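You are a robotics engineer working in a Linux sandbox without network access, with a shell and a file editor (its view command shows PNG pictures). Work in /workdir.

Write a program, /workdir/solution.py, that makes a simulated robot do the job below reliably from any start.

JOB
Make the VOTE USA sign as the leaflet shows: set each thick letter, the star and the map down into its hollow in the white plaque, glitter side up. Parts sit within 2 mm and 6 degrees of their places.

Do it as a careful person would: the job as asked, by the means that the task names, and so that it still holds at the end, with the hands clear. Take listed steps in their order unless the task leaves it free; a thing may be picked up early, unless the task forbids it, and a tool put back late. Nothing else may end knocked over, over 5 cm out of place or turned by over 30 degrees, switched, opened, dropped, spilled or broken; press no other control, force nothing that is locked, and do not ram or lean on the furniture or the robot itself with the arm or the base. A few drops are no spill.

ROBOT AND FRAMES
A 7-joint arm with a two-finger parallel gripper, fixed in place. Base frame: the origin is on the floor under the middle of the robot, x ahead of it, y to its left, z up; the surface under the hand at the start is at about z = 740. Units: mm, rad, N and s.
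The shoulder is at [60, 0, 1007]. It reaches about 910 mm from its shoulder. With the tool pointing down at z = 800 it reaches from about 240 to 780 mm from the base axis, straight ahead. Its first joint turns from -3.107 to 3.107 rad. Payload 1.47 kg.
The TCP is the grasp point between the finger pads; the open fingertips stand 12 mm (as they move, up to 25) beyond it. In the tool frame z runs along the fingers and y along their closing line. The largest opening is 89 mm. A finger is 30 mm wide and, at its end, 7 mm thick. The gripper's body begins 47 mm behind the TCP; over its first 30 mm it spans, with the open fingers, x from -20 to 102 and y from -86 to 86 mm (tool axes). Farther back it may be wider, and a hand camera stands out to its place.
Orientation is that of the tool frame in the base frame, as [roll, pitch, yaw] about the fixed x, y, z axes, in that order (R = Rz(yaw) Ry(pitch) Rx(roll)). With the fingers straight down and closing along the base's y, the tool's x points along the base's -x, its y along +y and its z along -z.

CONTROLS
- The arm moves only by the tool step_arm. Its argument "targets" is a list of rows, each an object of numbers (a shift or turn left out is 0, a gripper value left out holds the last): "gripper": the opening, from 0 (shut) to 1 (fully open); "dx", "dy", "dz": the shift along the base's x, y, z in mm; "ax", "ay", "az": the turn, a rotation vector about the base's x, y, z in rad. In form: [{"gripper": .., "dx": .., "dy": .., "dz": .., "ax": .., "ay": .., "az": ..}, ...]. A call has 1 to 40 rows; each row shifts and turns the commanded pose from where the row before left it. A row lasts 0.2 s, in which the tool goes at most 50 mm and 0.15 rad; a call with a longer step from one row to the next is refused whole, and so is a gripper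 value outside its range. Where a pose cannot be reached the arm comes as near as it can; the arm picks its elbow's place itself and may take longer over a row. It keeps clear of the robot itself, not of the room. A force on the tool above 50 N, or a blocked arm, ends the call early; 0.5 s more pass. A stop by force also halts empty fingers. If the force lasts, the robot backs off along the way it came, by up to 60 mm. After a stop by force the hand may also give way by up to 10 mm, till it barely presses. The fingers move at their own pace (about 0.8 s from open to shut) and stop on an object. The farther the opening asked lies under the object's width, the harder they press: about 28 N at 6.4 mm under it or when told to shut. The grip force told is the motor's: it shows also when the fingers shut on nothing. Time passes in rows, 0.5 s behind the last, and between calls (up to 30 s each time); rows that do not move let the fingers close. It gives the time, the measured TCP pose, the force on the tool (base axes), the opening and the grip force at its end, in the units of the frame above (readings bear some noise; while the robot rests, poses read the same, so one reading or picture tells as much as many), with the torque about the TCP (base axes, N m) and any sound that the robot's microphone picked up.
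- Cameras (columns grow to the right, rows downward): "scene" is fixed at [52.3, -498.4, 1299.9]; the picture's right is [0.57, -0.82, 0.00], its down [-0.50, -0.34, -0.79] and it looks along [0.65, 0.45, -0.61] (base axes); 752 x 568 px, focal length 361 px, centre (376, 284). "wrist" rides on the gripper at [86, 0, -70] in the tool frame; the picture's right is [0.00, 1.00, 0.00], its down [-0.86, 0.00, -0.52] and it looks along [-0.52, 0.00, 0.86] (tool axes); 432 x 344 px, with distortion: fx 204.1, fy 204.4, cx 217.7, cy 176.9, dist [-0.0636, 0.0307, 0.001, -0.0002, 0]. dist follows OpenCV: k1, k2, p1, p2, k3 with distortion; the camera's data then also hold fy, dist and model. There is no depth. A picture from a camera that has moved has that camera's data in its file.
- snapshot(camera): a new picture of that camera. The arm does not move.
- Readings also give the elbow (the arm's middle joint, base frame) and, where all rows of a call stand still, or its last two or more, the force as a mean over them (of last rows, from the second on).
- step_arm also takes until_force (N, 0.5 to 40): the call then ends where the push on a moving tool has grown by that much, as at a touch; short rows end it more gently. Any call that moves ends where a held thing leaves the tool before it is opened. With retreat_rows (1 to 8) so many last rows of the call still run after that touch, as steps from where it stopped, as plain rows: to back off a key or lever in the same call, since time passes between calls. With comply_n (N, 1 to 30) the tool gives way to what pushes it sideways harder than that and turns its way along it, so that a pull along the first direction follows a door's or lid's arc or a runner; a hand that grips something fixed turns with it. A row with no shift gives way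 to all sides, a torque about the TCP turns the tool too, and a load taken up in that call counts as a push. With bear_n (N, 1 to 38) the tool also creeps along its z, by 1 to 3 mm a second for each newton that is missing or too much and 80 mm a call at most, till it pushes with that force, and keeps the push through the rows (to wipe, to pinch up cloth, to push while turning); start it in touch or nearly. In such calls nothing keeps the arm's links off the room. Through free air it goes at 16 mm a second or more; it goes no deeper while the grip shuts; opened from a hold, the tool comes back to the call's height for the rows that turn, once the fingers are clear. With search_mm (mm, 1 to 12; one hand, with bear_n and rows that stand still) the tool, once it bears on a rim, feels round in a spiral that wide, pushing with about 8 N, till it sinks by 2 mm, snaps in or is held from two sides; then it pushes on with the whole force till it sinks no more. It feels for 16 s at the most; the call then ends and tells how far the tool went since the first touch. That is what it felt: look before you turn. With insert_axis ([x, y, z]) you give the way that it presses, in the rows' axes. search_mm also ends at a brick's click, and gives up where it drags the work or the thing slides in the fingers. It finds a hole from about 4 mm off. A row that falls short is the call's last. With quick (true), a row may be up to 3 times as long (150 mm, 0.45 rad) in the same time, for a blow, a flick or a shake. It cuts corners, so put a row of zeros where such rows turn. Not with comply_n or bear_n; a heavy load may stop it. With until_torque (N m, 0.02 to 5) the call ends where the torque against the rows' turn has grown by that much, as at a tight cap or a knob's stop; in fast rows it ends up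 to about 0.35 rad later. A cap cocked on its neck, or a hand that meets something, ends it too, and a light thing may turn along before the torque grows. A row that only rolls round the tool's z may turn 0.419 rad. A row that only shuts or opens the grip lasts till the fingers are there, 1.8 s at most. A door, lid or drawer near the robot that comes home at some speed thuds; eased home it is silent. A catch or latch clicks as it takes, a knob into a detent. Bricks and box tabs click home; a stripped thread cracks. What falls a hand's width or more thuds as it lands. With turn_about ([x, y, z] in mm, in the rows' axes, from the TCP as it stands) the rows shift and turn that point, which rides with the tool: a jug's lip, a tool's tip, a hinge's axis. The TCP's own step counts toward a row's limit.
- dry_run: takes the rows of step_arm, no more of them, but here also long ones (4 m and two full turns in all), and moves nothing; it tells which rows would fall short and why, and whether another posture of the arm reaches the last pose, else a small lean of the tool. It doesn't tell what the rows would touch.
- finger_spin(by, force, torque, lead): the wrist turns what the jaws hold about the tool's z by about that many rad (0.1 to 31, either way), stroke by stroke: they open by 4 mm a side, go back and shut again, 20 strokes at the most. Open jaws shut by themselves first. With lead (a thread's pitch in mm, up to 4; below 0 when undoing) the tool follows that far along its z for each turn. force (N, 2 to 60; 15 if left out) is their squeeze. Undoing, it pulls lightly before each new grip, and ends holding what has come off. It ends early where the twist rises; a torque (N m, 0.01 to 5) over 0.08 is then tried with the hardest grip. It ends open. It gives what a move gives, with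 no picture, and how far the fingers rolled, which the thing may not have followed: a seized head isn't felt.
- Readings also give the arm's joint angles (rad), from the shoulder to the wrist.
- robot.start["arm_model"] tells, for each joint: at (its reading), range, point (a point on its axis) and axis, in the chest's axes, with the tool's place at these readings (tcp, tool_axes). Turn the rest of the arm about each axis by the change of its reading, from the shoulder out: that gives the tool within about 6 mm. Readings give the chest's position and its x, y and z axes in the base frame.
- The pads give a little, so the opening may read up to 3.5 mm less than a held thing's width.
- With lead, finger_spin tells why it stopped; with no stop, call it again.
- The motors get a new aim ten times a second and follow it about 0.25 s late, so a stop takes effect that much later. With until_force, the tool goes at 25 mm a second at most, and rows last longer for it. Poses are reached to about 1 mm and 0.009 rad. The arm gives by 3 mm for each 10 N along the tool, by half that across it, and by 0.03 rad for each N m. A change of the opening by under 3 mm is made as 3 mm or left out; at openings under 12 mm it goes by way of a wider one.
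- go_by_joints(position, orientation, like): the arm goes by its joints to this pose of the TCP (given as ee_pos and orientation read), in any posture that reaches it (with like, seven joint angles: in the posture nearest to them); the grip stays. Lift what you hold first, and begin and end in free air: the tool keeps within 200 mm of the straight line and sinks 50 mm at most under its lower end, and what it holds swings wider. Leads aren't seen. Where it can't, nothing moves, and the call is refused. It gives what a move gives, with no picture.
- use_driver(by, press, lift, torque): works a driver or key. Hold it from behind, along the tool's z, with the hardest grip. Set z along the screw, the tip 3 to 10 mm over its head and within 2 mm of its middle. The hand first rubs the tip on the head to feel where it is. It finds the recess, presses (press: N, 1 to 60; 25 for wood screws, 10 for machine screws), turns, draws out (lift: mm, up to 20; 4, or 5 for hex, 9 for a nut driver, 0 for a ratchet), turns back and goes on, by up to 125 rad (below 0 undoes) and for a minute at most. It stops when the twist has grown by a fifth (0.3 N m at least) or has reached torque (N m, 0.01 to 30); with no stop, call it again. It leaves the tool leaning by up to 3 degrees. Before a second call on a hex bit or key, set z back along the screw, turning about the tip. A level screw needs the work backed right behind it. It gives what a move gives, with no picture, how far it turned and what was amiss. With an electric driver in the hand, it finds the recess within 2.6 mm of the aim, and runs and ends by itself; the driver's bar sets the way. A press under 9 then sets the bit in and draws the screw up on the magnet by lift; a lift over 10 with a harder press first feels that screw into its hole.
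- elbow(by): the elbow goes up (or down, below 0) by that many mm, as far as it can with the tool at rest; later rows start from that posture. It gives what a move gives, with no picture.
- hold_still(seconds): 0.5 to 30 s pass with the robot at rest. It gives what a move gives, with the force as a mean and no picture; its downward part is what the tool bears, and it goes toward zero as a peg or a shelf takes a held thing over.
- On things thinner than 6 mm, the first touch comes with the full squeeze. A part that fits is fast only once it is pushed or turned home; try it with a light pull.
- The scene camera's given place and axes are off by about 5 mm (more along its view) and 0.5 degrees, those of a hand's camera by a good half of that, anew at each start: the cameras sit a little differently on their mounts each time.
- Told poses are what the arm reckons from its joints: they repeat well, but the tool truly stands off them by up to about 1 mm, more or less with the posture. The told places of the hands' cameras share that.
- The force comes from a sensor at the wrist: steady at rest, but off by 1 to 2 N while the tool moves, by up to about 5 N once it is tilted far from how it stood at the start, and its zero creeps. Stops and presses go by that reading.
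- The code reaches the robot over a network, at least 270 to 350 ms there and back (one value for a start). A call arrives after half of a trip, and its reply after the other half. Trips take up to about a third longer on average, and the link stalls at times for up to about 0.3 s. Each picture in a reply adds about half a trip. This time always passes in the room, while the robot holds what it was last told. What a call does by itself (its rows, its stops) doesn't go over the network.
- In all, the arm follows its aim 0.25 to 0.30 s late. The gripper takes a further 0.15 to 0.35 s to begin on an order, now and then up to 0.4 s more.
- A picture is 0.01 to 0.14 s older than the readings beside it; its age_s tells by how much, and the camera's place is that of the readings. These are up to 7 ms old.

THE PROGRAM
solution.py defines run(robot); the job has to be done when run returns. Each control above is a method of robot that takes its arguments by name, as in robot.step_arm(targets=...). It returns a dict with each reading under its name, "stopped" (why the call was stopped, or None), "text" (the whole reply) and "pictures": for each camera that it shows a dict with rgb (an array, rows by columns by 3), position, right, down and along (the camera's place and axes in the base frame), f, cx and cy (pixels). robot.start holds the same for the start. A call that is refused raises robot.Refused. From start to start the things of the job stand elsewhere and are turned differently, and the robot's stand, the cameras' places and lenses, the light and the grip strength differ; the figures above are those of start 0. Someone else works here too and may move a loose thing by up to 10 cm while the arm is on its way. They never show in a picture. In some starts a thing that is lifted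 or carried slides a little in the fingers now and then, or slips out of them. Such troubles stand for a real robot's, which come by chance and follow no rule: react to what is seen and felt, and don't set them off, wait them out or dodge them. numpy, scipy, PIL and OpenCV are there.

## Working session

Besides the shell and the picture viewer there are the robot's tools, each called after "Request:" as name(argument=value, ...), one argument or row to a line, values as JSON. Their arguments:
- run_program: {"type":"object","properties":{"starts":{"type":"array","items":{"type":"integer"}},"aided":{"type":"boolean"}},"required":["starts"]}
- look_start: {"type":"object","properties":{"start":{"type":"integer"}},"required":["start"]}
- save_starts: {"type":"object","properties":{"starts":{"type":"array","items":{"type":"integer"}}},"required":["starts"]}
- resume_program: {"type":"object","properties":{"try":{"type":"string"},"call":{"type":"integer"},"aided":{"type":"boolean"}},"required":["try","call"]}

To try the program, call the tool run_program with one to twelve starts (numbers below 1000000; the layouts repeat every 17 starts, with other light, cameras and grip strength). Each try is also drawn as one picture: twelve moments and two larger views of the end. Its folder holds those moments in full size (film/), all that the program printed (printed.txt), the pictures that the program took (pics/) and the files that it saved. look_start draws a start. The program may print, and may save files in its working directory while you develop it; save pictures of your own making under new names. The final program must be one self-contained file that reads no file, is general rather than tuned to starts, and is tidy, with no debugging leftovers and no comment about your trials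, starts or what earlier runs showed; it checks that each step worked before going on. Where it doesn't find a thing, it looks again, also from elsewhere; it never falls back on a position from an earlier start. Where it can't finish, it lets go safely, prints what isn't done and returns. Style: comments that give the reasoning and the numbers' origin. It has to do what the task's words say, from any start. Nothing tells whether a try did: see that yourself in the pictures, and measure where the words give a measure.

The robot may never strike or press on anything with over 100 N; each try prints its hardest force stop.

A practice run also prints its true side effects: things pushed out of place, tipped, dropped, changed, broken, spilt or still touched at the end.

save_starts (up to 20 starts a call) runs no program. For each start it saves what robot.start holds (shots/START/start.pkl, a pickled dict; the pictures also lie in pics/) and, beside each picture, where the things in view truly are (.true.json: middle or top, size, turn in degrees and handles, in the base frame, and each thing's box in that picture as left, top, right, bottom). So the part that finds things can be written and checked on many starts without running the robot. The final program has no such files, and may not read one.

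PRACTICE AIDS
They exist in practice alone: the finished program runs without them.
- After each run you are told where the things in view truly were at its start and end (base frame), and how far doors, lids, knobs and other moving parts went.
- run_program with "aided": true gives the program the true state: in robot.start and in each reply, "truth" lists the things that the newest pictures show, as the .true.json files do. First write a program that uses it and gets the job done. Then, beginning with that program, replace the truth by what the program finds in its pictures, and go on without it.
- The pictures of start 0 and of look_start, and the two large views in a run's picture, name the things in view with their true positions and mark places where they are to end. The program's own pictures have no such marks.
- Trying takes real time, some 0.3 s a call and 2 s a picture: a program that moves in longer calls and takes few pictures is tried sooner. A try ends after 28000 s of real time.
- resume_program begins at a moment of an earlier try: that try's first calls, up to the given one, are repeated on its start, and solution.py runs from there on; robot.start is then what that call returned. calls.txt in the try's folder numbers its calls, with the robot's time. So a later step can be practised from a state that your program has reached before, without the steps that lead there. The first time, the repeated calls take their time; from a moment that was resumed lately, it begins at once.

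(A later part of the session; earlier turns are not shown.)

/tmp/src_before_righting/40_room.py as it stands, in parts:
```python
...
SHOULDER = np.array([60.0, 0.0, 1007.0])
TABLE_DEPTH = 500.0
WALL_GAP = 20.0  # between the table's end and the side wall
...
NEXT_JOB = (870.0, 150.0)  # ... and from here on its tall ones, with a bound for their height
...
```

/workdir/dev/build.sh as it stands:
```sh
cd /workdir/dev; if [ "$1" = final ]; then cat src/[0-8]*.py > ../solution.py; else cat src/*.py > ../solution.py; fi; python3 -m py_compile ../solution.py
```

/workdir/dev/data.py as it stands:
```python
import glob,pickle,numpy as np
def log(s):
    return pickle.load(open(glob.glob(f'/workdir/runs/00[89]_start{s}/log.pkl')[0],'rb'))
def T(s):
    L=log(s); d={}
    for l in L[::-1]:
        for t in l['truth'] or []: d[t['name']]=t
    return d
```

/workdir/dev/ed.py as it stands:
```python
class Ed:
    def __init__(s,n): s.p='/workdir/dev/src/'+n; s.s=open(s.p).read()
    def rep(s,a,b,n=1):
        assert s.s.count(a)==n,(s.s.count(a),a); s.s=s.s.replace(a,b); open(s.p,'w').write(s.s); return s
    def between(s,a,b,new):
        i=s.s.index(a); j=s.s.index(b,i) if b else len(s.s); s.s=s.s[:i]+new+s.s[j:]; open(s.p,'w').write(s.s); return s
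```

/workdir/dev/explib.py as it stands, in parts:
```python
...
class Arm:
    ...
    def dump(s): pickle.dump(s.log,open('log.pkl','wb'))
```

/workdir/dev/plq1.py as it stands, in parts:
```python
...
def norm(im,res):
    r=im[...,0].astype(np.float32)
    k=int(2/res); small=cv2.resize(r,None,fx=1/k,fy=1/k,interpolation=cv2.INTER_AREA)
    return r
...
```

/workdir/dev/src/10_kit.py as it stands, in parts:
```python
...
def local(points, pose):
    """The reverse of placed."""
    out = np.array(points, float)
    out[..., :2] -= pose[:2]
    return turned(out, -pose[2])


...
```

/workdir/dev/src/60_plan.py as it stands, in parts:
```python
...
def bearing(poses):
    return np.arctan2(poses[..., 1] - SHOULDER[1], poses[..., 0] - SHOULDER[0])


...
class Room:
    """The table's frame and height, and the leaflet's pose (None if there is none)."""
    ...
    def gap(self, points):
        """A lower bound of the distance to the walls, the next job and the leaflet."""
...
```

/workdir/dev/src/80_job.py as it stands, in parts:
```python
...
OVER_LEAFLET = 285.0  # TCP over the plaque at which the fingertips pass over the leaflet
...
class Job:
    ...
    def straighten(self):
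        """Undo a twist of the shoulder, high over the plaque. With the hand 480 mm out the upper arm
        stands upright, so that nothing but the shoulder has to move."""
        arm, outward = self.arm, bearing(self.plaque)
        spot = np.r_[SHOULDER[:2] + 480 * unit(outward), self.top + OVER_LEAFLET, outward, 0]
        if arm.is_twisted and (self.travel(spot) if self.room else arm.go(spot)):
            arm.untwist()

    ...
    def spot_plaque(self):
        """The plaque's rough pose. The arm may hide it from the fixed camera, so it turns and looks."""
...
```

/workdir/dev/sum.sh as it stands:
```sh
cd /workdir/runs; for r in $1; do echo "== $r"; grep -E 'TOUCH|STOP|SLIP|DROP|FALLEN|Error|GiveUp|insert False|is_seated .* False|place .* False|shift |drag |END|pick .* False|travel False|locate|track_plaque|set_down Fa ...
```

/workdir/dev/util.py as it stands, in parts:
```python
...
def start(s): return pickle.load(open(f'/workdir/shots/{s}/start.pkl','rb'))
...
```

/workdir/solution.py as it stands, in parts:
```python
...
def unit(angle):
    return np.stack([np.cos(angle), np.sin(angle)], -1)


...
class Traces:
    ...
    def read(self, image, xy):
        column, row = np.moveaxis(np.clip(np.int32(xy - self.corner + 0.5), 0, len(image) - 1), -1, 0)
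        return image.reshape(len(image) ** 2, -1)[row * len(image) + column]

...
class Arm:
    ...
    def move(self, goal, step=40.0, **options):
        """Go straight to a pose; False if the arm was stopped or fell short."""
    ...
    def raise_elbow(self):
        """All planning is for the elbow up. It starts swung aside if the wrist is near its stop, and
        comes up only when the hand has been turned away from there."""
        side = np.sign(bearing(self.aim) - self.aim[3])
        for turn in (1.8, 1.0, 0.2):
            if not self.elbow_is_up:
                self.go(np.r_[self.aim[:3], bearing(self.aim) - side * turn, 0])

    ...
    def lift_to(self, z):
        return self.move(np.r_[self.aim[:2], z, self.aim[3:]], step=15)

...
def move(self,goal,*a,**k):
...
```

```bash
cd /workdir/dev; cat src/10_kit.py | cut -c1-170; sh sum.sh '038_*' 14
```

```text
# ---------------------------------------------------------------- plane geometry


def wrap(angle):
    return (angle + np.pi) % (2 * np.pi) - np.pi


def unit(angle):
    return np.stack([np.cos(angle), np.sin(angle)], -1)


def turned(points, angle):
    """Points turned about z; a third coordinate is kept."""
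    out = np.array(points, float)
    c, s = np.cos(angle), np.sin(angle)
    out[..., :2] = out[..., :2] @ np.array([[c, s], [-s, c]])
    return out


def placed(points, pose):
    """Points of a thing's own frame in the frame in which it has this pose."""
    out = turned(points, pose[2])
    out[..., :2] += pose[:2]
    return out


def local(points, pose):
    """The reverse of placed."""
    out = np.array(points, float)
    out[..., :2] -= pose[:2]
    return turned(out, -pose[2])


def compose(pose, inner):
    return np.r_[placed(inner[:2], pose), pose[2] + inner[2]]


def relative(pose, frame):
    return np.r_[local(pose[:2], frame), wrap(pose[2] - frame[2])]


def at_height(points, z):
    points = np.asarray(points, float)
    return np.concatenate([points, np.full(points.shape[:-1] + (1,), z)], -1)


def arc(centre, radius, start, end, count=24):
    return np.asarray(centre) + radius * unit(np.radians(np.linspace(start, end, count)))


def polygon(text):
    return np.array([pair.split(",") for pair in text.split()], float)


def mirrored(text):
    """A polygon that is symmetric about x = 0, from its right half."""
    half = polygon(text)
    return np.vstack([half, half[::-1] * [-1, 1]])


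def trace(loop, step):
    """Evenly spaced points on a closed loop, with the normals that point out of it."""
    ring = np.vstack([loop, loop[:1]])
    if np.sum(ring[:-1, 0] * ring[1:, 1] - ring[:-1, 1] * ring[1:, 0]) < 0:
        ring = ring[::-1]
    run = np.r_[0, np.cumsum(np.linalg.norm(np.diff(ring, axis=0), axis=1))]

    def point(s):
        return np.stack([np.interp(s % run[-1], run, ring[:, i]) for i in (0, 1)], 1)

    s = np.arange(0, run[-1], step)
    ahead = point(s + 0.7) - point(s - 0.7)
    ahead /= np.linalg.norm(ahead, axis=1, keepdims=True)
    return point(s), np.stack([ahead[:, 1], -ahead[:, 0]], 1)


class Shape:
    """A flat outline with holes, in its own frame."""

    def __init__(self, outer, holes=()):
        self.outer, self.holes = outer, list(holes)
        self.radius = np.linalg.norm(outer, axis=1).max()

    def edge(self, step):
        """Points on all its edges, with the normals that point away from the material."""
        loops = [trace(loop, step) for loop in [self.outer] + self.holes]
        return (np.vstack([points for points, _ in loops]),
                np.vstack([loops[0][1]] + [-normals for _, normals in loops[1:]]))

    @functools.cache
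    def distances(self):
        """A picture, at 1 mm, of the distance to the outer outline; zero inside."""
        return ndimage.distance_transform_edt(np.pad(Shape(self.outer).stencil(0, 1), 80) < 0.3)

    def distance(self, points, pose):
        """How far points are from the shape, as seen from above; good up to 80 mm."""
        image = self.distances()
        at = local(points[..., :2], pose) + len(image) // 2
        return ndimage.map_coordinates(image, [at[..., 1], at[..., 0]], order=1, cval=80)

    @functools.cache
    def stencil(self, yaw, res):
        """The filled shape as a square picture about its origin, rows along y."""
        size, fine = 2 * int(self.radius / res + 2) + 1, 4
        image = np.zeros((size * fine, size * fine), np.uint8)
        loops = [(turned(loop, yaw) / res + size / 2) * fine - 0.5
                 for loop in [self.outer] + self.holes]
        cv2.fillPoly(image, [np.round(loop * 16).astype(np.int32) for loop in loops], 255, shift=4)
        return cv2.resize(image, (size, size), interpolation=cv2.INTER_AREA) / np.float32(255)


# ---------------------------------------------------------------- the kit
# All outlines were traced from calibrated close-up pictures of the plaque and the parts. A part's
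# origin is the middle of its bounding box, with x to the right and y up as the sign is read.

PART_HEIGHT = 16.0
PLAQUE_HEIGHT = 18.0
HOLLOW_DEPTH = 6.0
CLEARANCE = 0.76  # between a part and the wall of its hollow


class Part(Shape):
    def __init__(self, name, home, outer, holes=(), symmetry=1, gold=True):
        super().__init__(outer, holes)
        self.name, self.gold = name, gold
        self.home = np.r_[home, 0.0]  # its place in the plaque's frame
        self.symmetry = symmetry  # how many turns of it look and fit alike
        self.turns = 0.001 if name == "O" else 1  # whether its yaw can be seen
        self.yaws = np.radians(np.arange(0, 360 / symmetry, 6))  # at which it is looked for
        points, normals = trace(outer, 0.5)
        self.hollow = placed(points + CLEARANCE * normals, self.home)
        inner = ndimage.binary_erosion(self.stencil(0, 1) > 0.5, iterations=3)
        self.core = np.argwhere(inner)[:, ::-1] - len(inner) // 2  # points well inside its face

    def back(self):
        """Its shape when it lies face down."""
        return Part(self.name, (0, 0), self.outer * [-1, 1])


# The leaflet's steps: first VOTE, then USA, then the star and the map.
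PARTS = [
    Part("V", (-98.15, 32.05), mirrored("0.6,-5.5 1.3,-4.3 9.7,19.9 19.8,19.9 4.8,-20")),
    Part("O", (-47.1, 31.85), arc((0, 0), 21.4, 0, 355, 72), [arc((0, 0), 12.1, 0, 350, 36)], 24),
    Part("T", (1.97, 32.04), mirrored("17.1,20 17.1,10.9 5.6,10.9 4.7,10 4.7,-20")),
    Part("E", (43.78, 32.12), polygon(
        "-13.9,20 -13.9,-20 13.9,-20 13.9,-11.5 -4.4,-11.5 -4.4,-4.2 12.1,-4.2 12.1,4 -4.4,4 "
        "-4.4,11.4 13.9,11.4 13.9,20")),
    Part("U", (-96.12, -32.16), mirrored(
        "1.3,-10.8 3.6,-10.2 5.6,-9.1 6.8,-7.7 7.4,-5.4 7.4,20 16.5,20 16.5,-6.1 15.8,-9.5 "
        "14.4,-12.9 11.7,-16.1 9.3,-17.7 5.2,-19.3 1.6,-20.1")),
    Part("S", (-53.05, -32.12), polygon(
        "-8.6,19.4 -12.9,16.5 -14.6,14.4 -16.3,11 -16.1,6.1 -14.8,3.3 -11.5,-0.2 -9.6,-1.4 "
        "-5.8,-3.4 1.4,-4.5 4.2,-5.4 6.5,-6.9 7.1,-8.4 6.2,-10.2 4.6,-11.1 2.7,-11.6 -1.9,-11.6 "
        "-4.8,-11.1 -7.6,-9.2 -8.8,-6.9 -16.7,-9.1 -15.8,-13 -14.2,-15.3 -11.6,-17.6 -8.8,-19 "
        "-5.3,-20 0.4,-20.6 3.9,-20.5 9.5,-18.9 12.6,-16.8 14.5,-14.3 16.3,-9.9 16.2,-6.3 14,-2.2 "
        "11.2,0.4 9,2 6,3.2 -4.2,5.7 -6.6,7.3 -7.2,9 -5.8,10.8 -4.1,11.6 -0.9,11.8 3,11.6 6.6,10.4 "
        "8.8,7.1 16.8,9.3 16,12.7 14,15.6 11.6,17.7 8.8,19.2 2.8,20.5 -3.3,20.6"), symmetry=2),
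    Part("A", (-4.1, -32.08), mirrored("5,20 22.8,-20 12.6,-20 9.4,-12.2 8.2,-11.2"),
         [polygon("0,9.6 -5.5,-3.05 5.5,-3.05")]),
    # The star alone has its origin elsewhere, at its centre of symmetry.
    Part("star", (95.0, 29.88), np.vstack(
        [turned(polygon("0.8,23.1 0,23.6 -0.8,23.1 -6.7,9.25"), k * 2 * np.pi / 5) for k in range(5)]),
        symmetry=5, gold=False),
    Part("map", (75.95, -31.97), polygon(
        "34.6,19.2 33,23.2 32,24 29.7,22.1 28.7,17.3 24.6,14.9 23.5,13 21.5,11.5 20.4,9.1 19.1,8.5 "
        "18,9.1 17.4,11 15.4,13.9 12.1,15.3 7.7,15.9 4.6,17.4 -0.8,17.7 -12.4,17 -23.5,17.5 "
        "-28.1,18.7 -32.9,17.6 -33.5,16.8 -34.8,4.5 -32.9,-3 -30.8,-7.3 -26.6,-11.6 -19.9,-14.8 "
        "-16.5,-15.2 -12,-15.1 -7.8,-18.7 -4.7,-19 -2.6,-20.4 -1.5,-22.7 -0.4,-23.5 2.3,-23.9 "
        "3.4,-20.7 4.9,-19.1 7.6,-17.7 10.8,-17.9 14.2,-15.5 19,-14.9 20.3,-15.6 23.9,-21.4 "
        "25.9,-21.5 27.1,-20.7 26.9,-17 24.8,-12.8 24.4,-10.3 25.8,-7.4 29.8,-2.3 29.4,1.6 30,3.9 "
        "30,7.2 33.4,10.8 33.1,14"), gold=False),
]

# 260 x 134 mm, with corners of 9 mm radius.
PLAQUE_RIM = np.vstack([arc((x * 121, y * 58), 9, 90 * k, 90 * k + 90, 8)
                        for k, (x, y) in enumerate([(1, 1), (-1, 1), (-1, -1), (1, -1)])])
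PLAQUE = Shape(PLAQUE_RIM, [part.hollow for part in PARTS])

== 038_start1063
      30 STOP UNTWIST [ 2.6  -0.01 -1.84  1.82 -0.01  1.32  0.  ] [ 2.63 -0.   -1.87  1.82 -0.    1.32  0.  ] [-0.1 -0.1  0.4  0.   0. ]
     213 STOP UNTWIST [ 2.6  -0.01 -1.86  1.82 -0.01  1.32  0.01] [ 2.41 -0.   -1.67  1.82 -0.01  1.32  0.  ] [ 0.2  0.  -0.3 -0.   0. ]
   [shift V True] V:0 O:0 [shift T True] T:0 
     484 SLIP E go/travel/insert [547.   209.8  810.7   -1.37   0.  ] 6.4 stopped in row 8: the held thing left the tool; the commanded pose is now the m
   [rescue E True] E:8 [insert False ] E:2 U:1 S:0 A:0 star:1 map:6 1 
     981 END VOTEUSAstarmap 758.03 cpu 30.73
== 038_start1070
V:0 O:0 T:0 [shift E False] [drag E True] E:1 U:-0 
     650 STOP lower_to/insert/attempt [ 0.18  0.38  1.61 -0.   -0.  ] [0.4, 0.3, 1.1] 41.2 stopped in row 8: the force on the tool changed by as much as 
   S:10 [insert False ] S:0 A:0 star:-0 map:0 
     915 END VOTEUSAstarmap 757.93 cpu 36.57
== 038_start11
      30 STOP UNTWIST [ 2.62  0.   -2.12  1.82  0.01  1.32 -0.  ] [ 2.61  0.   -2.12  1.82  0.01  1.32 -0.  ] [ 0.1 -0.3  1.  -0.  -0. ]
     154 STOP UNTWIST [ 2.48 -0.01 -1.96  1.82 -0.01  1.33  0.  ] [ 2.47 -0.01 -1.96  1.81 -0.01  1.33  0.01] [-0.2 -0.2  0.8  0.   0. ]
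     327 STOP go/travel/look_down [ 16.97 -16.74   0.07   0.     0.  ] [-0.9, -0.6, -0.3] 88.8  reach
   [travel False ] 
     346 STOP UNTWIST [ 2.33  0.01 -1.73  1.82  0.    1.31 -0.  ] [ 2.28  0.   -1.67  1.82  0.    1.32 -0.  ] [-0.3  0.3  1.   0.  -0. ]
   V:0 
     419 STOP UNTWIST [ 2.23 -0.18 -1.53  1.82 -0.18  1.33  0.14] [ 0.84  0.   -0.24  1.83  0.    1.31  0.  ] [ 0.1 -0.3 -0.3  0.   0. ]
   O:4 [insert False ] O:0 T:-0 [shift E True] E:6 0 U:0 S:6 0 A:0 star:0 map:1 
    1022 END VOTEUSAstarmap 757.93 cpu 31.54
== 038_start122
[shift V True] 
     210 SLIP V go/travel/insert [440.7  241.5  810.4   -1.29  -0.  ] 16.7 stopped in row 5: the held thing left the tool; the commanded pose is now the 
   [rescue V True] V:1 O:0 T:8 [insert False ] T:0 E:0 
     553 STOP lower_to/insert/attempt [ 3.32  1.37  2.6  -0.01  0.  ] [-0.1, 0.0, 0.5] 40.1 stopped in row 8: the force on the tool changed by as much as
   U:5 5 6 6 5 5 5 5 5 5 5 5 5 5 5 [insert False ] U:0 S:0 A:0 [shift star False] [drag star True] 
     952 SLIP star go/travel/insert [488.8  375.1  809.8    0.63  -0.2 ] 31.6 stopped in row 8: the held thing left the tool; the commanded pose is now t
   [rescue star True] star:0 map:5 0 
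    1192 END VOTEUSAstarmap 758.23 cpu 34.84
== 038_start5
V:8 [insert False ] V:0 O:0 T:8 [insert False ] T:0 E:5 4 [insert False ] 
     521 SLIP E go/travel/insert [229.4  362.3  810.9   -0.92   0.  ] 28.4 stopped in row 9: the held thing left the tool; the commanded pose is now the 
   [is_seated E False] 
     555 FALLEN E [] (241 337 765 y306 l0 s0.81)
   [retrieve E True] [rescue E True] E:0 U:0 S:5 -0 A:0 star:-0 map:5 0 
    1025 END VOTEUSAstarmap 758.33 cpu 30.32
== 038_start66
[shift V True] V:6 6 6 6 5 6 0 O:-0 T:0 E:0 U:0 S:0 A:-0 star:0 [shift map True] map:-0 
     726 END VOTEUSAstarmap 758.03 cpu 24.32
```

```bash
cd /workdir/runs; ls 038_start5 038_start5/pics | head -30; cat 038_start5/printed.txt | head -5; ls ../shots/1063 ../shots/1063/pics; cat ../shots/1063/pics/000_scene.true.json | head -c 2500
```

```text
038_start5:
calls.txt
film
film.png
log.pkl
notes.txt
pics
printed.txt
solution.py

038_start5/pics:
000_scene.json
000_scene.png
000_wrist.json
000_wrist.png
005_wrist.json
005_wrist.png
013_wrist.json
013_wrist.png
018_wrist.json
018_wrist.png
021_wrist.json
021_wrist.png
025_wrist.json
025_wrist.png
029_wrist.json
029_wrist.png
034_wrist.json
034_wrist.png
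039_wrist.json
All nine parts sit in their hollows.
../shots/1063:
pics
start.pkl

../shots/1063/pics:
000_scene.json
000_scene.png
000_scene.true.json
000_wrist.json
000_wrist.png
000_wrist.true.json
{"time_s": 0.0, "things": [{"name": "sign plaque", "centre": [463.0, 365.0, 749.0], "size": [260.0, 134.0, 18.0], "yaw": -31.0, "tilt": 0, "foot_top_z": [740.0, 758.0], "box": [253, 318, 352, 446]}, {"name": "thick v letter", "centre": [787.0, 33.0, 748.0], "size": [39.0, 40.0, 16.0], "yaw": 108.0, "tilt": 0, "foot_top_z": [740.0, 756.0], "box": [302, 242, 318, 253]}, {"name": "thick o letter", "centre": [643.0, 12.0, 748.0], "size": [43.0, 43.0, 16.0], "yaw": -6.0, "tilt": 0, "foot_top_z": [740.0, 756.0], "box": [344, 254, 360, 267]}, {"name": "thick t letter", "centre": [866.0, 123.0, 748.0], "size": [34.0, 40.0, 16.0], "yaw": 27.0, "tilt": 0, "foot_top_z": [740.0, 756.0], "box": [257, 244, 271, 257]}, {"name": "thick e letter", "centre": [575.0, 64.0, 748.0], "size": [28.0, 40.0, 16.0], "yaw": -122.0, "tilt": 0, "foot_top_z": [740.0, 756.0], "box": [350, 270, 366, 286]}, {"name": "thick u letter", "centre": [660.0, 217.0, 748.0], "size": [33.0, 40.0, 16.0], "yaw": 142.0, "tilt": 0, "foot_top_z": [740.0, 756.0], "box": [279, 286, 298, 301]}, {"name": "thick s letter", "centre": [470.0, 163.0, 748.0], "size": [34.0, 41.0, 16.0], "yaw": 120.0, "tilt": 0, "foot_top_z": [740.0, 756.0], "box": [355, 307, 374, 323]}, {"name": "thick a letter", "centre": [633.0, 149.0, 748.0], "size": [45.0, 40.0, 16.0], "yaw": -101.0, "tilt": 0, "foot_top_z": [740.0, 756.0], "box": [311, 278, 330, 295]}, {"name": "thick red star", "centre": [716.0, 91.0, 748.0], "size": [45.0, 43.0, 16.0], "yaw": -129.0, "tilt": 0, "foot_top_z": [740.0, 756.0], "box": [303, 257, 320, 271]}, {"name": "thick glitter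 map inlay", "centre": [757.0, 163.0, 748.0], "size": [70.0, 48.0, 16.0], "yaw": -49.0, "tilt": 0, "foot_top_z": [740.0, 756.0], "box": [270, 260, 290, 280]}]}
```

View /workdir/runs/038_start1063/film.png

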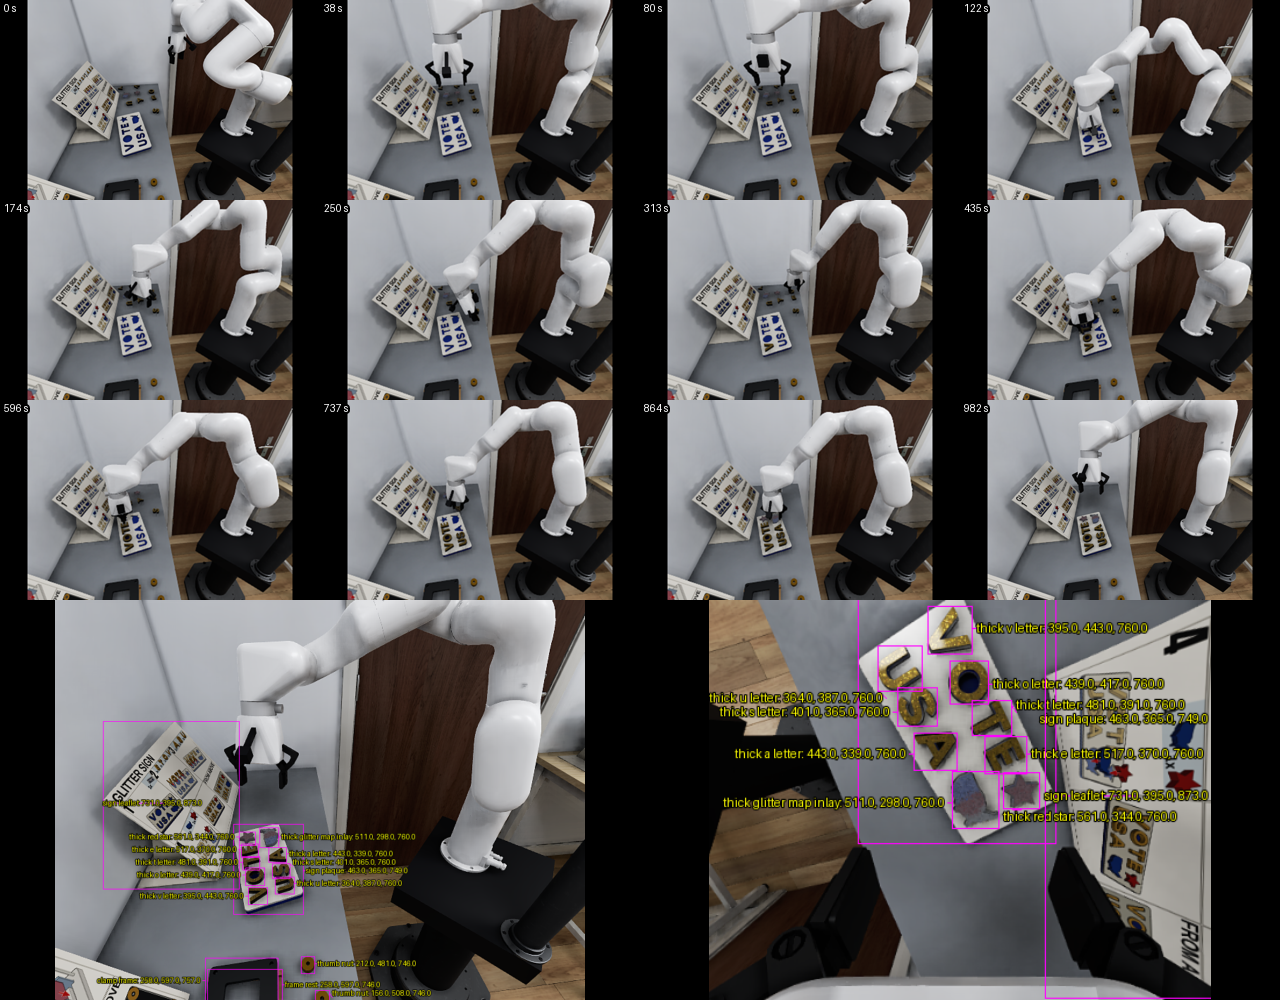

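```bash
cd /workdir/dev; cat > t47.py <<'E'
from lib import *
for f in sorted(glob.glob('/workdir/runs/0[12][0-9]*/log.pkl')):
    try: L=pickle.load(open(f,'rb'))
    except Exception: continue
    T={}; first={}
    for l in L:
        for t in l.get('truth') or []: T[t['name']]=t; first.setdefault(t['name'],t)
    if 'thick red star' in T and T['thick red star']['centre'][2]==760:
        p=T['sign plaque']['yaw']
        print(f.split('/')[3],[(int(first[n]['yaw']),int((T[n]['yaw']-p+180)%360-180)) for n in ('thick red star','thick s letter','thick o letter')])
E
python3 t47.py | tail -50
```

```text
010_start12 [(33, 145), (74, 163), (-165, 105)]
011_start17 [(103, -72), (-48, 0), (130, -80)]
011_start29 [(33, -144), (74, -180), (-165, 99)]
013_start18 [(85, 1), (-61, 1), (-129, -9)]
013_start21 [(73, 0), (-62, 0), (-69, -158)]
013_start22 [(-117, 144), (-139, -1), (-128, -98)]
013_start23 [(-50, -72), (125, -180), (-73, 167)]
015_start19 [(165, -72), (-17, 0), (-161, -71)]
015_start30 [(-17, -144), (-176, -1), (173, 52)]
020_start42 [(82, 72), (-109, 0), (-22, 5)]
020_start48 [(-45, 0), (-28, -180), (-86, 113)]
021_start52 [(85, -72), (-61, -1), (-129, -8)]
021_start53 [(165, -72), (-17, 0), (-161, -71)]
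021_start54 [(-167, 71), (9, 179), (-40, -11)]
021_start56 [(-117, 0), (-139, 179), (-128, -98)]
021_start57 [(-50, -73), (125, 0), (-73, 168)]
021_start58 [(136, 144), (-25, -1), (-70, 74)]
021_start60 [(-129, 0), (120, -180), (-6, 24)]
021_start61 [(30, -73), (17, -180), (-16, 104)]
021_start62 [(9, -1), (-174, -1), (-18, -168)]
021_start64 [(-17, -144), (-176, -1), (173, -8)]
021_start66 [(-85, 0), (-35, 0), (-9, -159)]
021_start67 [(124, 0), (26, 179), (112, -38)]
026_start12 [(33, -144), (74, -180), (-165, 105)]
026_start7 [(136, 0), (-25, 0), (-70, 80)]
027_start15 [(-85, -180), (-35, 179), (-9, 20)]
027_start3 [(-167, -144), (9, -179), (-40, -118)]
027_start9 [(-129, 73), (120, 0), (-6, -86)]
```

```bash
cd /workdir/dev; awk '$1>=520 && $1<=640' ../runs/038_start122/notes.txt | cut -c1-190 | head -50; awk '$1>=300 && $1<=346' ../runs/038_start11/notes.txt | cut -c1-190
```

```text
  521    feel 10.0
  521    is_seated E True
  525 #58 look_down/locate/attempt [503.9  373.7  810.3   -0.79   0.25]
  525    recognise (0, 'U0.92 S0.36 A0.26 map0.31')
  525    setting_grip U (array([548.65, 326.36, 771.6 ,   0.21,   0.  ]), np.float64(40.1), np.float64(0.0))
  531 #59 pick/attempt/place [552.  327.4 810.5   0.2   0. ]
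  531    fit pick U [-3.51 -0.54 -0.16] -2.03 0.9
  538 #60 pick/attempt/place [548.8 326.5 772.    0.2   0. ]
  538    fit pick U [ 0.01 -0.09  0.77] -2.03 0.82
  542    pick U True
  548 #61 sight/insert/attempt [242.8  536.9  810.6   -0.87   0.  ]
  548    hold [0. 0. 0.] 0.0
  553 STOP lower_to/insert/attempt [ 3.32  1.37  2.6  -0.01  0.  ] [-0.1, 0.0, 0.5] 40.1 stopped in row 8: the force on the tool changed by as much as was asked; the commanded pose now lies 
  553 #62 sight/insert/attempt [243.4  537.7  795.2   -0.87   0.  ]
  553    hold [0. 0. 0.] 0.0
  560 TOUCH U -0.41 0.34 0.01 5.31 4 hold -0.39 -0.10 31.87 -0.0009 
  566 TOUCH U 0.60 0.09 0.02 5.30 2 hold -0.39 -0.10 31.87 -0.0009 
  572 TOUCH U -0.41 0.27 0.01 5.51 2 hold -0.39 -0.10 31.87 -0.0009 
  576 TOUCH U 0.09 0.26 1.74 5.50 1 hold -0.39 -0.10 31.87 -0.0009 
  581 TOUCH U -0.31 0.04 -1.70 5.40 1 hold -0.39 -0.10 31.87 -0.0009 
  582 #63 sight/insert/attempt [239.7  536.5  791.5   -0.89   0.01]
  582    hold [0. 0. 0.] 0.0
  586 TOUCH U 0.15 0.51 -0.31 5.40 1 hold -0.39 -0.10 31.87 -0.0009 
  593 TOUCH U 0.27 -0.94 -0.08 5.30 3 hold -0.39 -0.10 31.87 -0.0009 
  602 TOUCH U -0.56 0.70 -0.08 5.30 4 hold -0.39 -0.10 31.87 -0.0009 
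  613 TOUCH U 0.12 -0.41 -0.08 5.40 6 hold -0.39 -0.10 31.87 -0.0009 
  627 TOUCH U 1.17 1.20 0.09 5.40 8 hold -0.39 -0.10 31.87 -0.0009 
  628 #64 sight/insert/attempt [242.2  535.3  790.9   -0.86  -0.01]
  628    hold [0. 0. 0.] 0.0
  302 #31 look_down/search/work [561.6  -88.   910.9    0.26   0.25]
  302    recognise (3, 'V0.95 O0.98 T0.41 E0.96 U0.41 S0.55 A0.55 star0.29 map0.79')
  307 #32 look_down/search/work [659.9   11.3  911.     0.26   0.25]
  307    recognise (0, 'V0.96 O0.48 T0.64 E0.97 U0.48 S0.96 A0.55 star0.76 map0.28')
  313 #33 look_down/search/work [759.6  110.7  909.9    0.26   0.25]
  313    recognise (0, 'V0.52 T0.41 E0.43 U0.37 S0.36 A0.42 star0.76 map0.37')
  317 #34 look_down/search/work [526.5  131.4  909.5    0.26   0.25]
  317    recognise (0, 'V0.89 O0.60 T0.53 E0.53 U0.55 S1.00 A0.60 star0.26 map0.30')
  323 #35 look_down/search/work [427.2   32.1  909.5    0.26   0.25]
  323    recognise (4, 'V0.65 O0.98 T0.61 E0.33 U0.97 S0.47 A0.95 star0.34 map0.32')
  327 STOP go/travel/look_down [ 16.97 -16.74   0.07   0.     0.  ] [-0.9, -0.6, -0.3] 88.8  reach
  328    travel False
  335 #36 look_down/search/work [363.7  110.1  909.9    1.57   0.25]
  335    recognise (7, 'V0.62 O0.32 T0.95 E0.47 U0.59 S0.40 A0.92 star0.37 map0.28')
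  346 STOP UNTWIST [ 2.33  0.01 -1.73  1.82  0.    1.31 -0.  ] [ 2.28  0.   -1.67  1.82  0.    1.32 -0.  ] [-0.3  0.3  1.   0.  -0. ]
```

```bash
cd /workdir/dev; cat > /tmp/e.py <<'E'
from ed import Ed
e=Ed('80_job.py')
e.rep('''        """Undo a twist of the shoulder, high over the plaque. With the hand 480 mm out the upper arm
        stands upright, so that nothing but the shoulder has to move."""''','''        """Undo a twist of the shoulder, high over the plaque. With the hand 430 mm out the upper arm
        stands nearly upright, so the hand sways little; quite upright, all twists would count as alike."""''')
e.rep('480 * unit(outward)','430 * unit(outward)')
E
PYTHONPATH=. python3 /tmp/e.py; sh build.sh; cp ../solution.py /tmp/debug_solution.py; cat > starttest.py <<'E'

def run(robot):
    job=Job(robot); arm=job.arm
    arm.raise_elbow(); print(np.round(arm.reading['joint angles'],2),arm.reading['elbow'])
    job.plaque=job.spot_plaque(); arm.lift_to(max(job.top+OVER_LEAFLET,arm.aim[2]))
    print(np.round(arm.reading['joint angles'],2),arm.reading['elbow'],arm.is_twisted)
    job.straighten(); print(np.round(arm.reading['joint angles'],2),arm.reading['elbow'],arm.reading['time'])
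    print(open('notes.txt').read())
E
cat starttest.py >> ../solution.py
```

```text
(no output)
```

Request:
run_program(
  starts=[11,1063,105],
  aided=true,
)

```text
start 11: the program ran to its end; ended at 29 s after 15 calls; force stops 0; side effects: none; picture: runs/039_start11/film.png
truly, at the start (base frame, mm): sign plaque middle [479.0, 234.0, 749.0], turned -42.0 degrees; thick v letter middle [594.0, 72.0, 748.0], turned 90.0 degrees; thick o letter middle [513.0, -38.0, 748.0], turned -18.0 degrees; thick t letter middle [345.0, 160.0, 748.0], turned -91.0 degrees; thick e letter middle [715.0, -42.0, 748.0], turned -116.0 degrees; thick u letter middle [463.0, 31.0, 748.0], turned -30.0 degrees; thick s letter middle [659.0, 113.0, 748.0], turned -174.0 degrees; thick a letter middle [418.0, 98.0, 748.0], turned 38.0 degrees; thick red star middle [783.0, 101.0, 748.0], turned 9.0 degrees; thick glitter map inlay middle [598.0, -82.0, 748.0], turned 116.0 degrees
truly, at the end (base frame, mm): sign plaque middle [479.0, 234.0, 749.0], turned -42.0 degrees; thick v letter middle [594.0, 72.0, 748.0], turned 90.0 degrees; thick o letter middle [513.0, -38.0, 748.0], turned -18.0 degrees; thick t letter middle [345.0, 160.0, 748.0], turned -91.0 degrees; thick e letter middle [715.0, -42.0, 748.0], turned -116.0 degrees; thick u letter middle [463.0, 31.0, 748.0], turned -30.0 degrees; thick s letter middle [659.0, 113.0, 748.0], turned -174.0 degrees; thick a letter middle [418.0, 98.0, 748.0], turned 38.0 degrees; thick red star middle [783.0, 101.0, 748.0], turned 9.0 degrees; thick glitter map inlay middle [598.0, -82.0, 748.0], turned 116.0 degrees; sign leaflet middle [603.0, 382.0, 873.0], turned -44.0 degrees
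[ 2.44  0.31 -2.57  2.15  0.18  1.25  0.04] [42.0, 52.0, 1298.9]
[ 2.46  0.31 -2.59  2.09  0.17  1.32  0.05] [40.0, 51.0, 1300.0] True
[ 0.5  -0.16 -0.    2.    0.    1.31 -0.  ] [64.0, 2.0, 1305.1] 29.2
   17 #0 spot_plaque/run/<module> [ 462.4   -19.5  1018.6    -0.25    0.  ]
   29 STOP UNTWIST [ 2.84  0.23 -2.42  2.    0.16  1.32 -0.14] [ 0.5  -0.16 -0.    2.    0.    1.31 -0.  ] [-0.1  0.4 -0.1  0.  -0. ]

start 1063: the program ran to its end; ended at 31 s after 17 calls; force stops 0; side effects: none; picture: runs/039_start1063/film.png
truly, at the start (base frame, mm): sign plaque middle [463.0, 365.0, 749.0], turned -31.0 degrees; thick v letter middle [787.0, 33.0, 748.0], turned 108.0 degrees; thick o letter middle [643.0, 12.0, 748.0], turned -6.0 degrees; thick t letter middle [866.0, 123.0, 748.0], turned 27.0 degrees; thick e letter middle [575.0, 64.0, 748.0], turned -122.0 degrees; thick u letter middle [660.0, 217.0, 748.0], turned 142.0 degrees; thick s letter middle [470.0, 163.0, 748.0], turned 120.0 degrees; thick a letter middle [633.0, 149.0, 748.0], turned -101.0 degrees; thick red star middle [716.0, 91.0, 748.0], turned -129.0 degrees; thick glitter map inlay middle [757.0, 163.0, 748.0], turned -49.0 degrees
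truly, at the end (base frame, mm): sign plaque middle [463.0, 365.0, 749.0], turned -31.0 degrees; thick v letter middle [787.0, 33.0, 748.0], turned 108.0 degrees; thick o letter middle [643.0, 12.0, 748.0], turned -6.0 degrees; thick t letter middle [866.0, 123.0, 748.0], turned 27.0 degrees; thick e letter middle [575.0, 64.0, 748.0], turned -122.0 degrees; thick u letter middle [660.0, 217.0, 748.0], turned 142.0 degrees; thick s letter middle [470.0, 163.0, 748.0], turned 120.0 degrees; thick a letter middle [633.0, 149.0, 748.0], turned -101.0 degrees; thick red star middle [716.0, 91.0, 748.0], turned -129.0 degrees; thick glitter map inlay middle [757.0, 163.0, 748.0], turned -49.0 degrees; thumb nut middle [212.0, 481.0, 746.0], turned -45.0 degrees; thumb nut middle [156.0, 508.0, 746.0], turned -45.0 degrees; sign leaflet middle [731.0, 395.0, 873.0], turned -44.0 degrees; clamp frame middle [258.0, 597.0, 757.0], turned -43.0 degrees; frame rest middle [258.0, 597.0, 746.0], turned -45.0 degrees
[ 2.42  0.31 -2.56  2.13  0.17  1.28  0.05] [43.1, 52.8, 1298.9]
[ 2.41  0.32 -2.56  2.09  0.18  1.32  0.04] [42.1, 55.0, 1299.0] True
[ 0.74 -0.17  0.01  2.    0.    1.3   0.  ] [61.0, 2.0, 1305.0] 31.2
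   17 #0 spot_plaque/run/<module> [ 462.5   -25.4  1027.     -0.26    0.  ]
   31 STOP UNTWIST [ 2.77  0.34 -2.16  2.    0.29  1.34 -0.24] [ 0.74 -0.17  0.01  2.    0.    1.3   0.  ] [-0.1  0.   0.2  0.  -0. ]

start 105: the program ran to its end; ended at 37 s after 21 calls; force stops 3, the hardest at 71 N; side effects: none; picture: runs/039_start105/film.png
truly, at the start (base frame, mm): sign plaque middle [327.0, 485.0, 749.0], turned -49.0 degrees; thick v letter middle [679.0, 193.0, 748.0], turned -15.0 degrees; thick o letter middle [506.0, 266.0, 748.0], turned -40.0 degrees; thick t letter middle [260.0, 381.0, 748.0], turned -168.0 degrees; thick e letter middle [552.0, 123.0, 748.0], turned 128.0 degrees; thick u letter middle [549.0, 326.0, 748.0], turned 12.0 degrees; thick s letter middle [459.0, 350.0, 748.0], turned 9.0 degrees; thick a letter middle [416.0, 256.0, 748.0], turned 3.0 degrees; thick red star middle [788.0, 315.0, 748.0], turned -167.0 degrees; thick glitter map inlay middle [572.0, 214.0, 748.0], turned -53.0 degrees
truly, at the end (base frame, mm): sign plaque middle [327.0, 485.0, 749.0], turned -49.0 degrees; thick v letter middle [679.0, 193.0, 748.0], turned -15.0 degrees; thick o letter middle [506.0, 266.0, 748.0], turned -40.0 degrees; thick t letter middle [260.0, 381.0, 748.0], turned -168.0 degrees; thick e letter middle [552.0, 123.0, 748.0], turned 128.0 degrees; thick u letter middle [549.0, 326.0, 748.0], turned 12.0 degrees; thick s letter middle [459.0, 350.0, 748.0], turned 9.0 degrees; thick a letter middle [416.0, 256.0, 748.0], turned 3.0 degrees; thick red star middle [788.0, 315.0, 748.0], turned -167.0 degrees; thick glitter map inlay middle [572.0, 214.0, 748.0], turned -53.0 degrees; sign leaflet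 middle [604.0, 518.0, 873.0], turned -47.0 degrees; thumb nut middle [70.0, 623.0, 746.0], turned -45.0 degrees
[ 2.83  0.43 -2.82  2.34  0.09  1.12  1.35] [-8.1, 39.0, 1294.0]
[ 2.7   0.4  -2.72  2.2   0.12  1.3   1.34] [5.1, 49.8, 1294.9] True
[ 1.04 -0.17  0.03  2.   -0.    1.31  0.  ] [61.0, 3.9, 1305.1] 36.5
    5 STOP go/raise_elbow/run [-1.2   1.4   0.7  -0.58 -0.  ] [-0.2, 0.1, 0.1] 88.8 stopped in row 3: the force on the tool passed its limit at 50 N (the readings are from after the stop); the commanded pose is now the measured one 
   11 STOP go/raise_elbow/run [-12.1   -3.7   -4.6   -0.62   0.02] [-1.5, 0.0, -0.7] 88.8 stopped in row 4: the force on the tool passed its limit at 65 N (the readings are from after the stop); the commanded pose is now the measured one 
   14 STOP go/raise_elbow/run [-12.    -5.7   -4.3   -0.56   0.04] [-1.4, -1.0, -0.4] 88.8 stopped in row 4: the force on the tool passed its limit at 71 N (the readings are from after the stop); the commanded pose is now the measured one 
   16 #0 spot_plaque/run/<module> [ 437.5    11.5  1007.8    -1.4     0.06]
   36 STOP UNTWIST [ 2.97  0.4  -2.08  1.99  0.35  1.37 -0.3 ] [ 1.04 -0.17  0.03  2.   -0.    1.31  0.  ] [ 0.4  0.   0.2 -0.  -0. ]
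```

View /workdir/runs/039_start105/film.png

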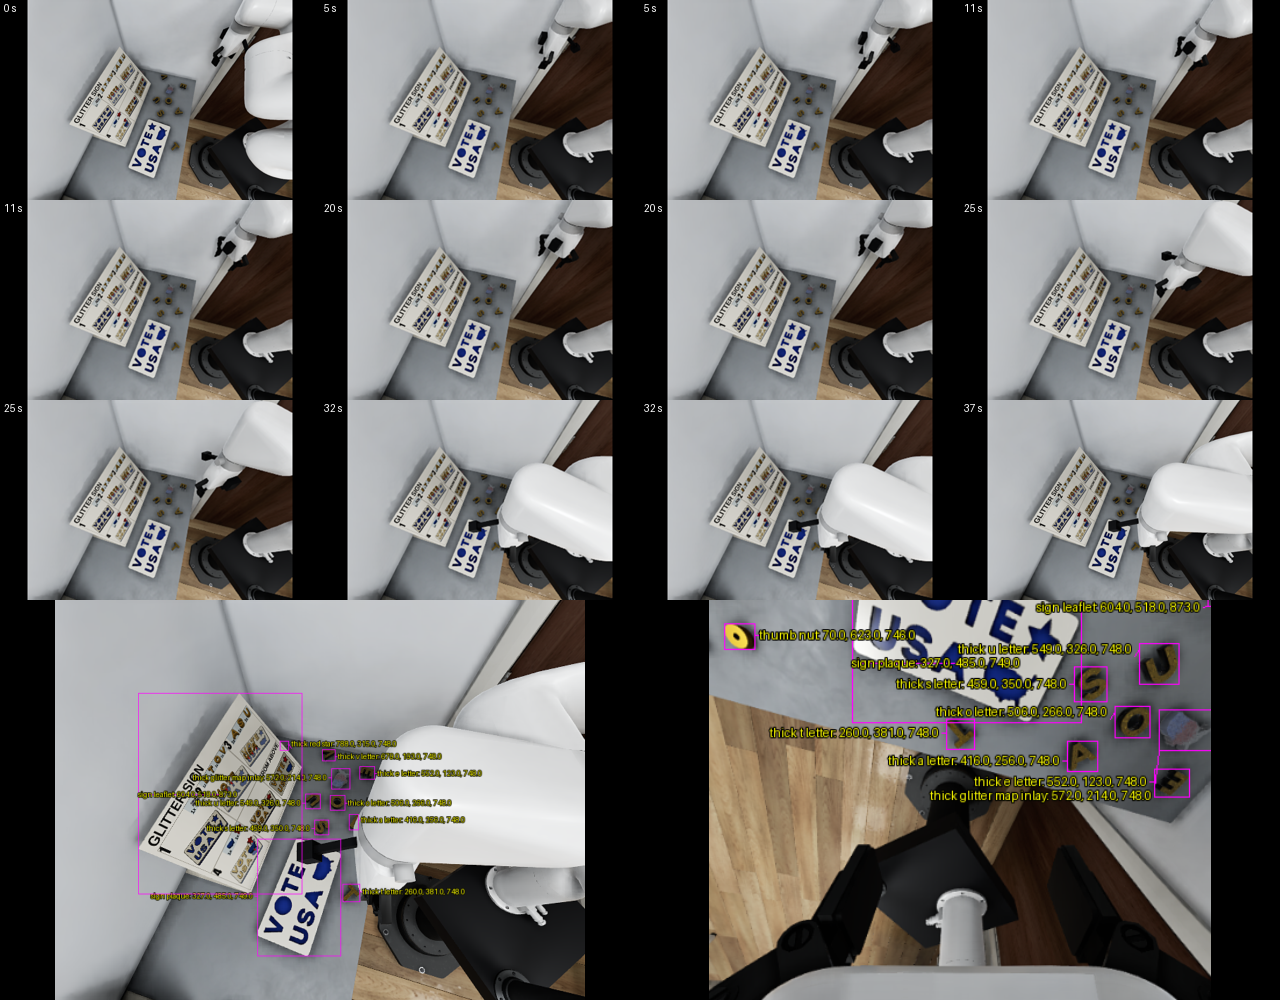

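```bash
cd /workdir/runs; cut -c1-260 039_start105/calls.txt | head -24; python3 -c "
import json;d=json.load(open('039_start105/pics/000_wrist.json'));print(d)"; cut -c1-200 023_start105/calls.txt | head -12; head -8 023_start105/notes.txt
```

```text
1 2.1 s step_arm
2 4.1 s elbow
3 5.4 s step_arm
4 6.5 s elbow
5 8.8 s step_arm
6 9.9 s elbow
7 11.4 s step_arm
8 12.7 s elbow
9 14.3 s step_arm
10 15.6 s elbow
11 15.9 s snapshot
12 19.9 s step_arm
13 21.9 s step_arm
14 23.3 s elbow
15 25.3 s step_arm
16 26.6 s elbow
17 28.6 s step_arm
18 29.8 s elbow
19 31.8 s step_arm
20 33.1 s elbow
21 36.5 s go_by_joints
{'position': [377.0, 15.8, 1083.6], 'right': [0.0009, 1.0, 0.0008], 'down': [0.8556, -0.0012, 0.5177], 'along': [0.5177, 0.0001, -0.8556], 'f': 204.1, 'cx': 217.7, 'cy': 176.9, 'fy': 204.4, 'dist': [-0.0636, 0.0307, 0.001, -0.0002, 0], 'model': 'radial', 'age_s': 0.017}
1 0.2 s snapshot
2 4.0 s step_arm
3 6.1 s step_arm
4 7.5 s elbow
5 10.1 s step_arm
6 11.2 s elbow
7 13.3 s step_arm
8 14.6 s elbow
9 14.8 s snapshot
10 16.9 s step_arm
11 18.0 s elbow
12 19.8 s step_arm
    0 #0 spot_plaque/learn_place/work [ 462.7    16.4  1014.     -3.14   -0.  ]
   15 #1 circle_plaque/learn_place/work [ 313.1   465.8  1042.9    -1.33    0.  ]
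   21 #2 circle_plaque/learn_place/work [ 312.9   466.2  1042.7    -0.33   -0.  ]
   27 #3 circle_plaque/learn_place/work [ 313.3   466.3  1042.3     0.62   -0.  ]
   34 #4 circle_plaque/learn_place/work [ 313.2   465.8  1043.1     1.52    0.  ]
   40 #5 circle_plaque/learn_place/work [ 313.7   465.8  1043.3     2.47    0.  ]
   47 #6 circle_plaque/learn_place/work [ 313.5   465.7  1043.1     3.48   -0.  ]
   51 STOP go/measure_room/learn_place [ 0.44  1.17 -0.9   0.08 -0.  ] [-0.2, -0.1, 0.1] 88.8  reach
```

```bash
cd /workdir/dev; sh build.sh; cat lib.py | head -30; cat > t48.py <<'E'
from lib import *
rooms={}
for f in sorted(glob.glob('/workdir/runs/02[34]*/log.pkl')):
    n=int(f.split('start')[1].split('/')[0])
    if n%17 in rooms: continue
    L=pickle.load(open(f,'rb')); rooms[n%17]=(L[-1]['room'],L[1]['plaque'])
pickle.dump(rooms,open('rooms.pkl','wb'))
for k in sorted(rooms): print(k,np.round(rooms[k][0][0],2),'plaque uv',np.round(local(rooms[k][1][:2],rooms[k][0][0])),'shoulder uv',np.round(local(SHOULDER[:2],rooms[k][0][0])))
print(WALL_GAP,TABLE_DEPTH,NEXT_JOB)
out=[]
for f in sorted(glob.glob('/workdir/shots/*/start.pkl'),key=lambda f:int(f.split('/')[3])):
    s=pickle.load(open(f,'rb')); n=int(f.split('/')[3]); r=Room(*rooms[n%17][0]); p=np.array(s['ee_pos'])
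    out.append((r.gap(p[None])[0],n,np.round(local(p[:2],r.table)),round(bearing(p),2),round(np.linalg.norm(p[:2]-SHOULDER[:2])),p[2],round(s['joint angles'][2],1)))
for o in sorted(out,key=lambda o:o[0])[:22]: print(*o)
E
python3 t48.py
```

```text
import glob,sys,time,pickle
sys.path.insert(0,'/workdir/dev')
exec(''.join(open(f).read() for f in sorted(glob.glob('/workdir/dev/src/[0-8]*.py'))))
from util import tile,save,start
from data import log,T
np.set_printoptions(suppress=True,precision=2,linewidth=170)
def hand_of(r): return (np.array(r['ee_pos']),Rotation.from_euler('xyz',r['orientation']).as_matrix(),r['opening'])
def view_of(l,mount=np.zeros(6)):
    return View(l['pic'],mount if 'dist' in l['pic'] else np.zeros(6),hand_of(l['r']) if 'dist' in l['pic'] else None)
P={p.name:p for p in PARTS}
def pname(n): return n.split()[1].upper() if 'letter' in n else n.split()[2]
def tpose(t):
    p=np.r_[t['centre'][:2],np.radians(t['yaw'])]
    return compose(p,[0,-2.25,0]) if 'star' in t['name'] else p
def runlog(pat): return pickle.load(open(sorted(glob.glob(f'/workdir/runs/{pat}/log.pkl'))[-1],'rb'))
def V_(l): return view_of(l,l['mount'])
def bright(im,g=.7): return (255*(np.clip(im,0,255)/255)**g).astype(np.uint8)
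def job_at(l):
    j=Job.__new__(Job); j.room=Room(*l['room']); j.plaque=l['plaque']; j.top=l['top']; j.hold=None; j.lost={}; j.overturned={}
    j.loose={P[n]:Sighting(*s) for n,s in l['loose'].items()}; j.seated=[P[n] for n in l['seated']]
    return j
0 [ 590.7  -160.25   -0.78] plaque uv [-468.  195.] shoulder uv [-490. -259.]
1 [ 658.54 -160.95   -0.79] plaque uv [-458.  212.] shoulder uv [-537. -310.]
2 [619.48 -57.99  -0.79] plaque uv [-581.  178.] shoulder uv [-435. -357.]
3 [551.27  14.43  -0.79] plaque uv [-497.  179.] shoulder uv [-336. -358.]
4 [483.66 -56.9   -0.79] plaque uv [-465.  195.] shoulder uv [-340. -259.]
5 [479.59 -55.05  -0.78] plaque uv [-516.   93.] shoulder uv [-336. -258.]
6 [ 700.94 -120.66   -0.77] plaque uv [-540.  144.] shoulder uv [-543. -361.]
7 [ 586.37 -164.37   -0.79] plaque uv [-502.  214.] shoulder uv [-487. -258.]
8 [ 585.41 -161.33   -0.79] plaque uv [-579.  165.] shoulder uv [-486. -257.]
9 [ 692.77 -126.81   -0.79] plaque uv [-522.  191.] shoulder uv [-536. -359.]
10 [552.86 -55.99  -0.78] plaque uv [-460.  196.] shoulder uv [-389. -308.]
11 [ 620.53 -197.15   -0.79] plaque uv [-406.  204.] shoulder uv [-534. -260.]
12 [ 255.63 -529.48   -1.56] plaque uv [-455.  193.] shoulder uv [-531. -192.]
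13 [ 621.91 -126.22   -0.79] plaque uv [-445.  207.] shoulder uv [-486. -310.]
14 [ 253.2  -479.29   -1.57] plaque uv [-471.  168.] shoulder uv [-480. -192.]
15 [ 693.76 -123.94   -0.78] plaque uv [-465.  192.] shoulder uv [-536. -360.]
16 [552.03 -53.79  -0.79] plaque uv [-451.  169.] shoulder uv [-386. -310.]
20.0 500.0 (870.0, 150.0)
55.31436460360316 1048 [ -55. -185.] -0.63 485 1007.9 -0.1
59.49151782311201 1021 [ -59. -227.] -0.61 484 985.3 0.4
63.47771316843741 1030 [-60.  -1.] -0.03 450 1064.6 -1.2
72.36500685725206 4 [-72. -62.] -0.15 332 1008.4 0.8
72.41350939669597 1018 [ -72. -232.] -0.52 481 987.3 -0.2
73.47363594976272 1055 [ -73. -181.] -0.52 481 1008.3 -0.0
75.38602615621816 5 [-75. -69.] -0.16 322 1091.1 0.8
77.55399667656653 1057 [ -78. -151.] -0.11 331 1089.1 -0.8
82.23148004013443 1023 [-82. -40.] 0.11 407 1031.2 -1.1
82.6495562262065 1061 [ -83. -181.] -0.6 412 1063.7 0.1
85.11132809807152 1064 [-85. -60.] -0.1 392 1065.3 -1.0
89.72028674923726 1019 [-89. -13.] 0.0 420 1010.4 -1.2
90.26253210945791 3 [ -90. -105.] 0.01 353 1060.8 -0.9
91.24603821105815 1013 [-86.   9.] 0.03 438 1057.1 -1.2
93.62799101973526 1015 [-94. -15.] -1.18 472 1022.4 -0.0
101.96040940109678 14 [-102. -104.] -1.34 388 998.2 -0.0
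103.63804550788278 1054 [-104. -128.] -0.45 408 1017.4 0.2
116.46944467425337 1040 [-116.  -88.] 0.1 348 1064.5 -0.8
119.44486274786607 1079 [-119.  -82.] -0.34 406 985.0 1.2
122.08793583977906 1033 [-122. -130.] -0.33 406 1015.8 1.1
132.19176961163453 1041 [-132.  -29.] 0.05 310 1090.2 -0.7
137.90261300767585 1034 [-138.  -32.] -1.13 378 1076.4 0.0
```

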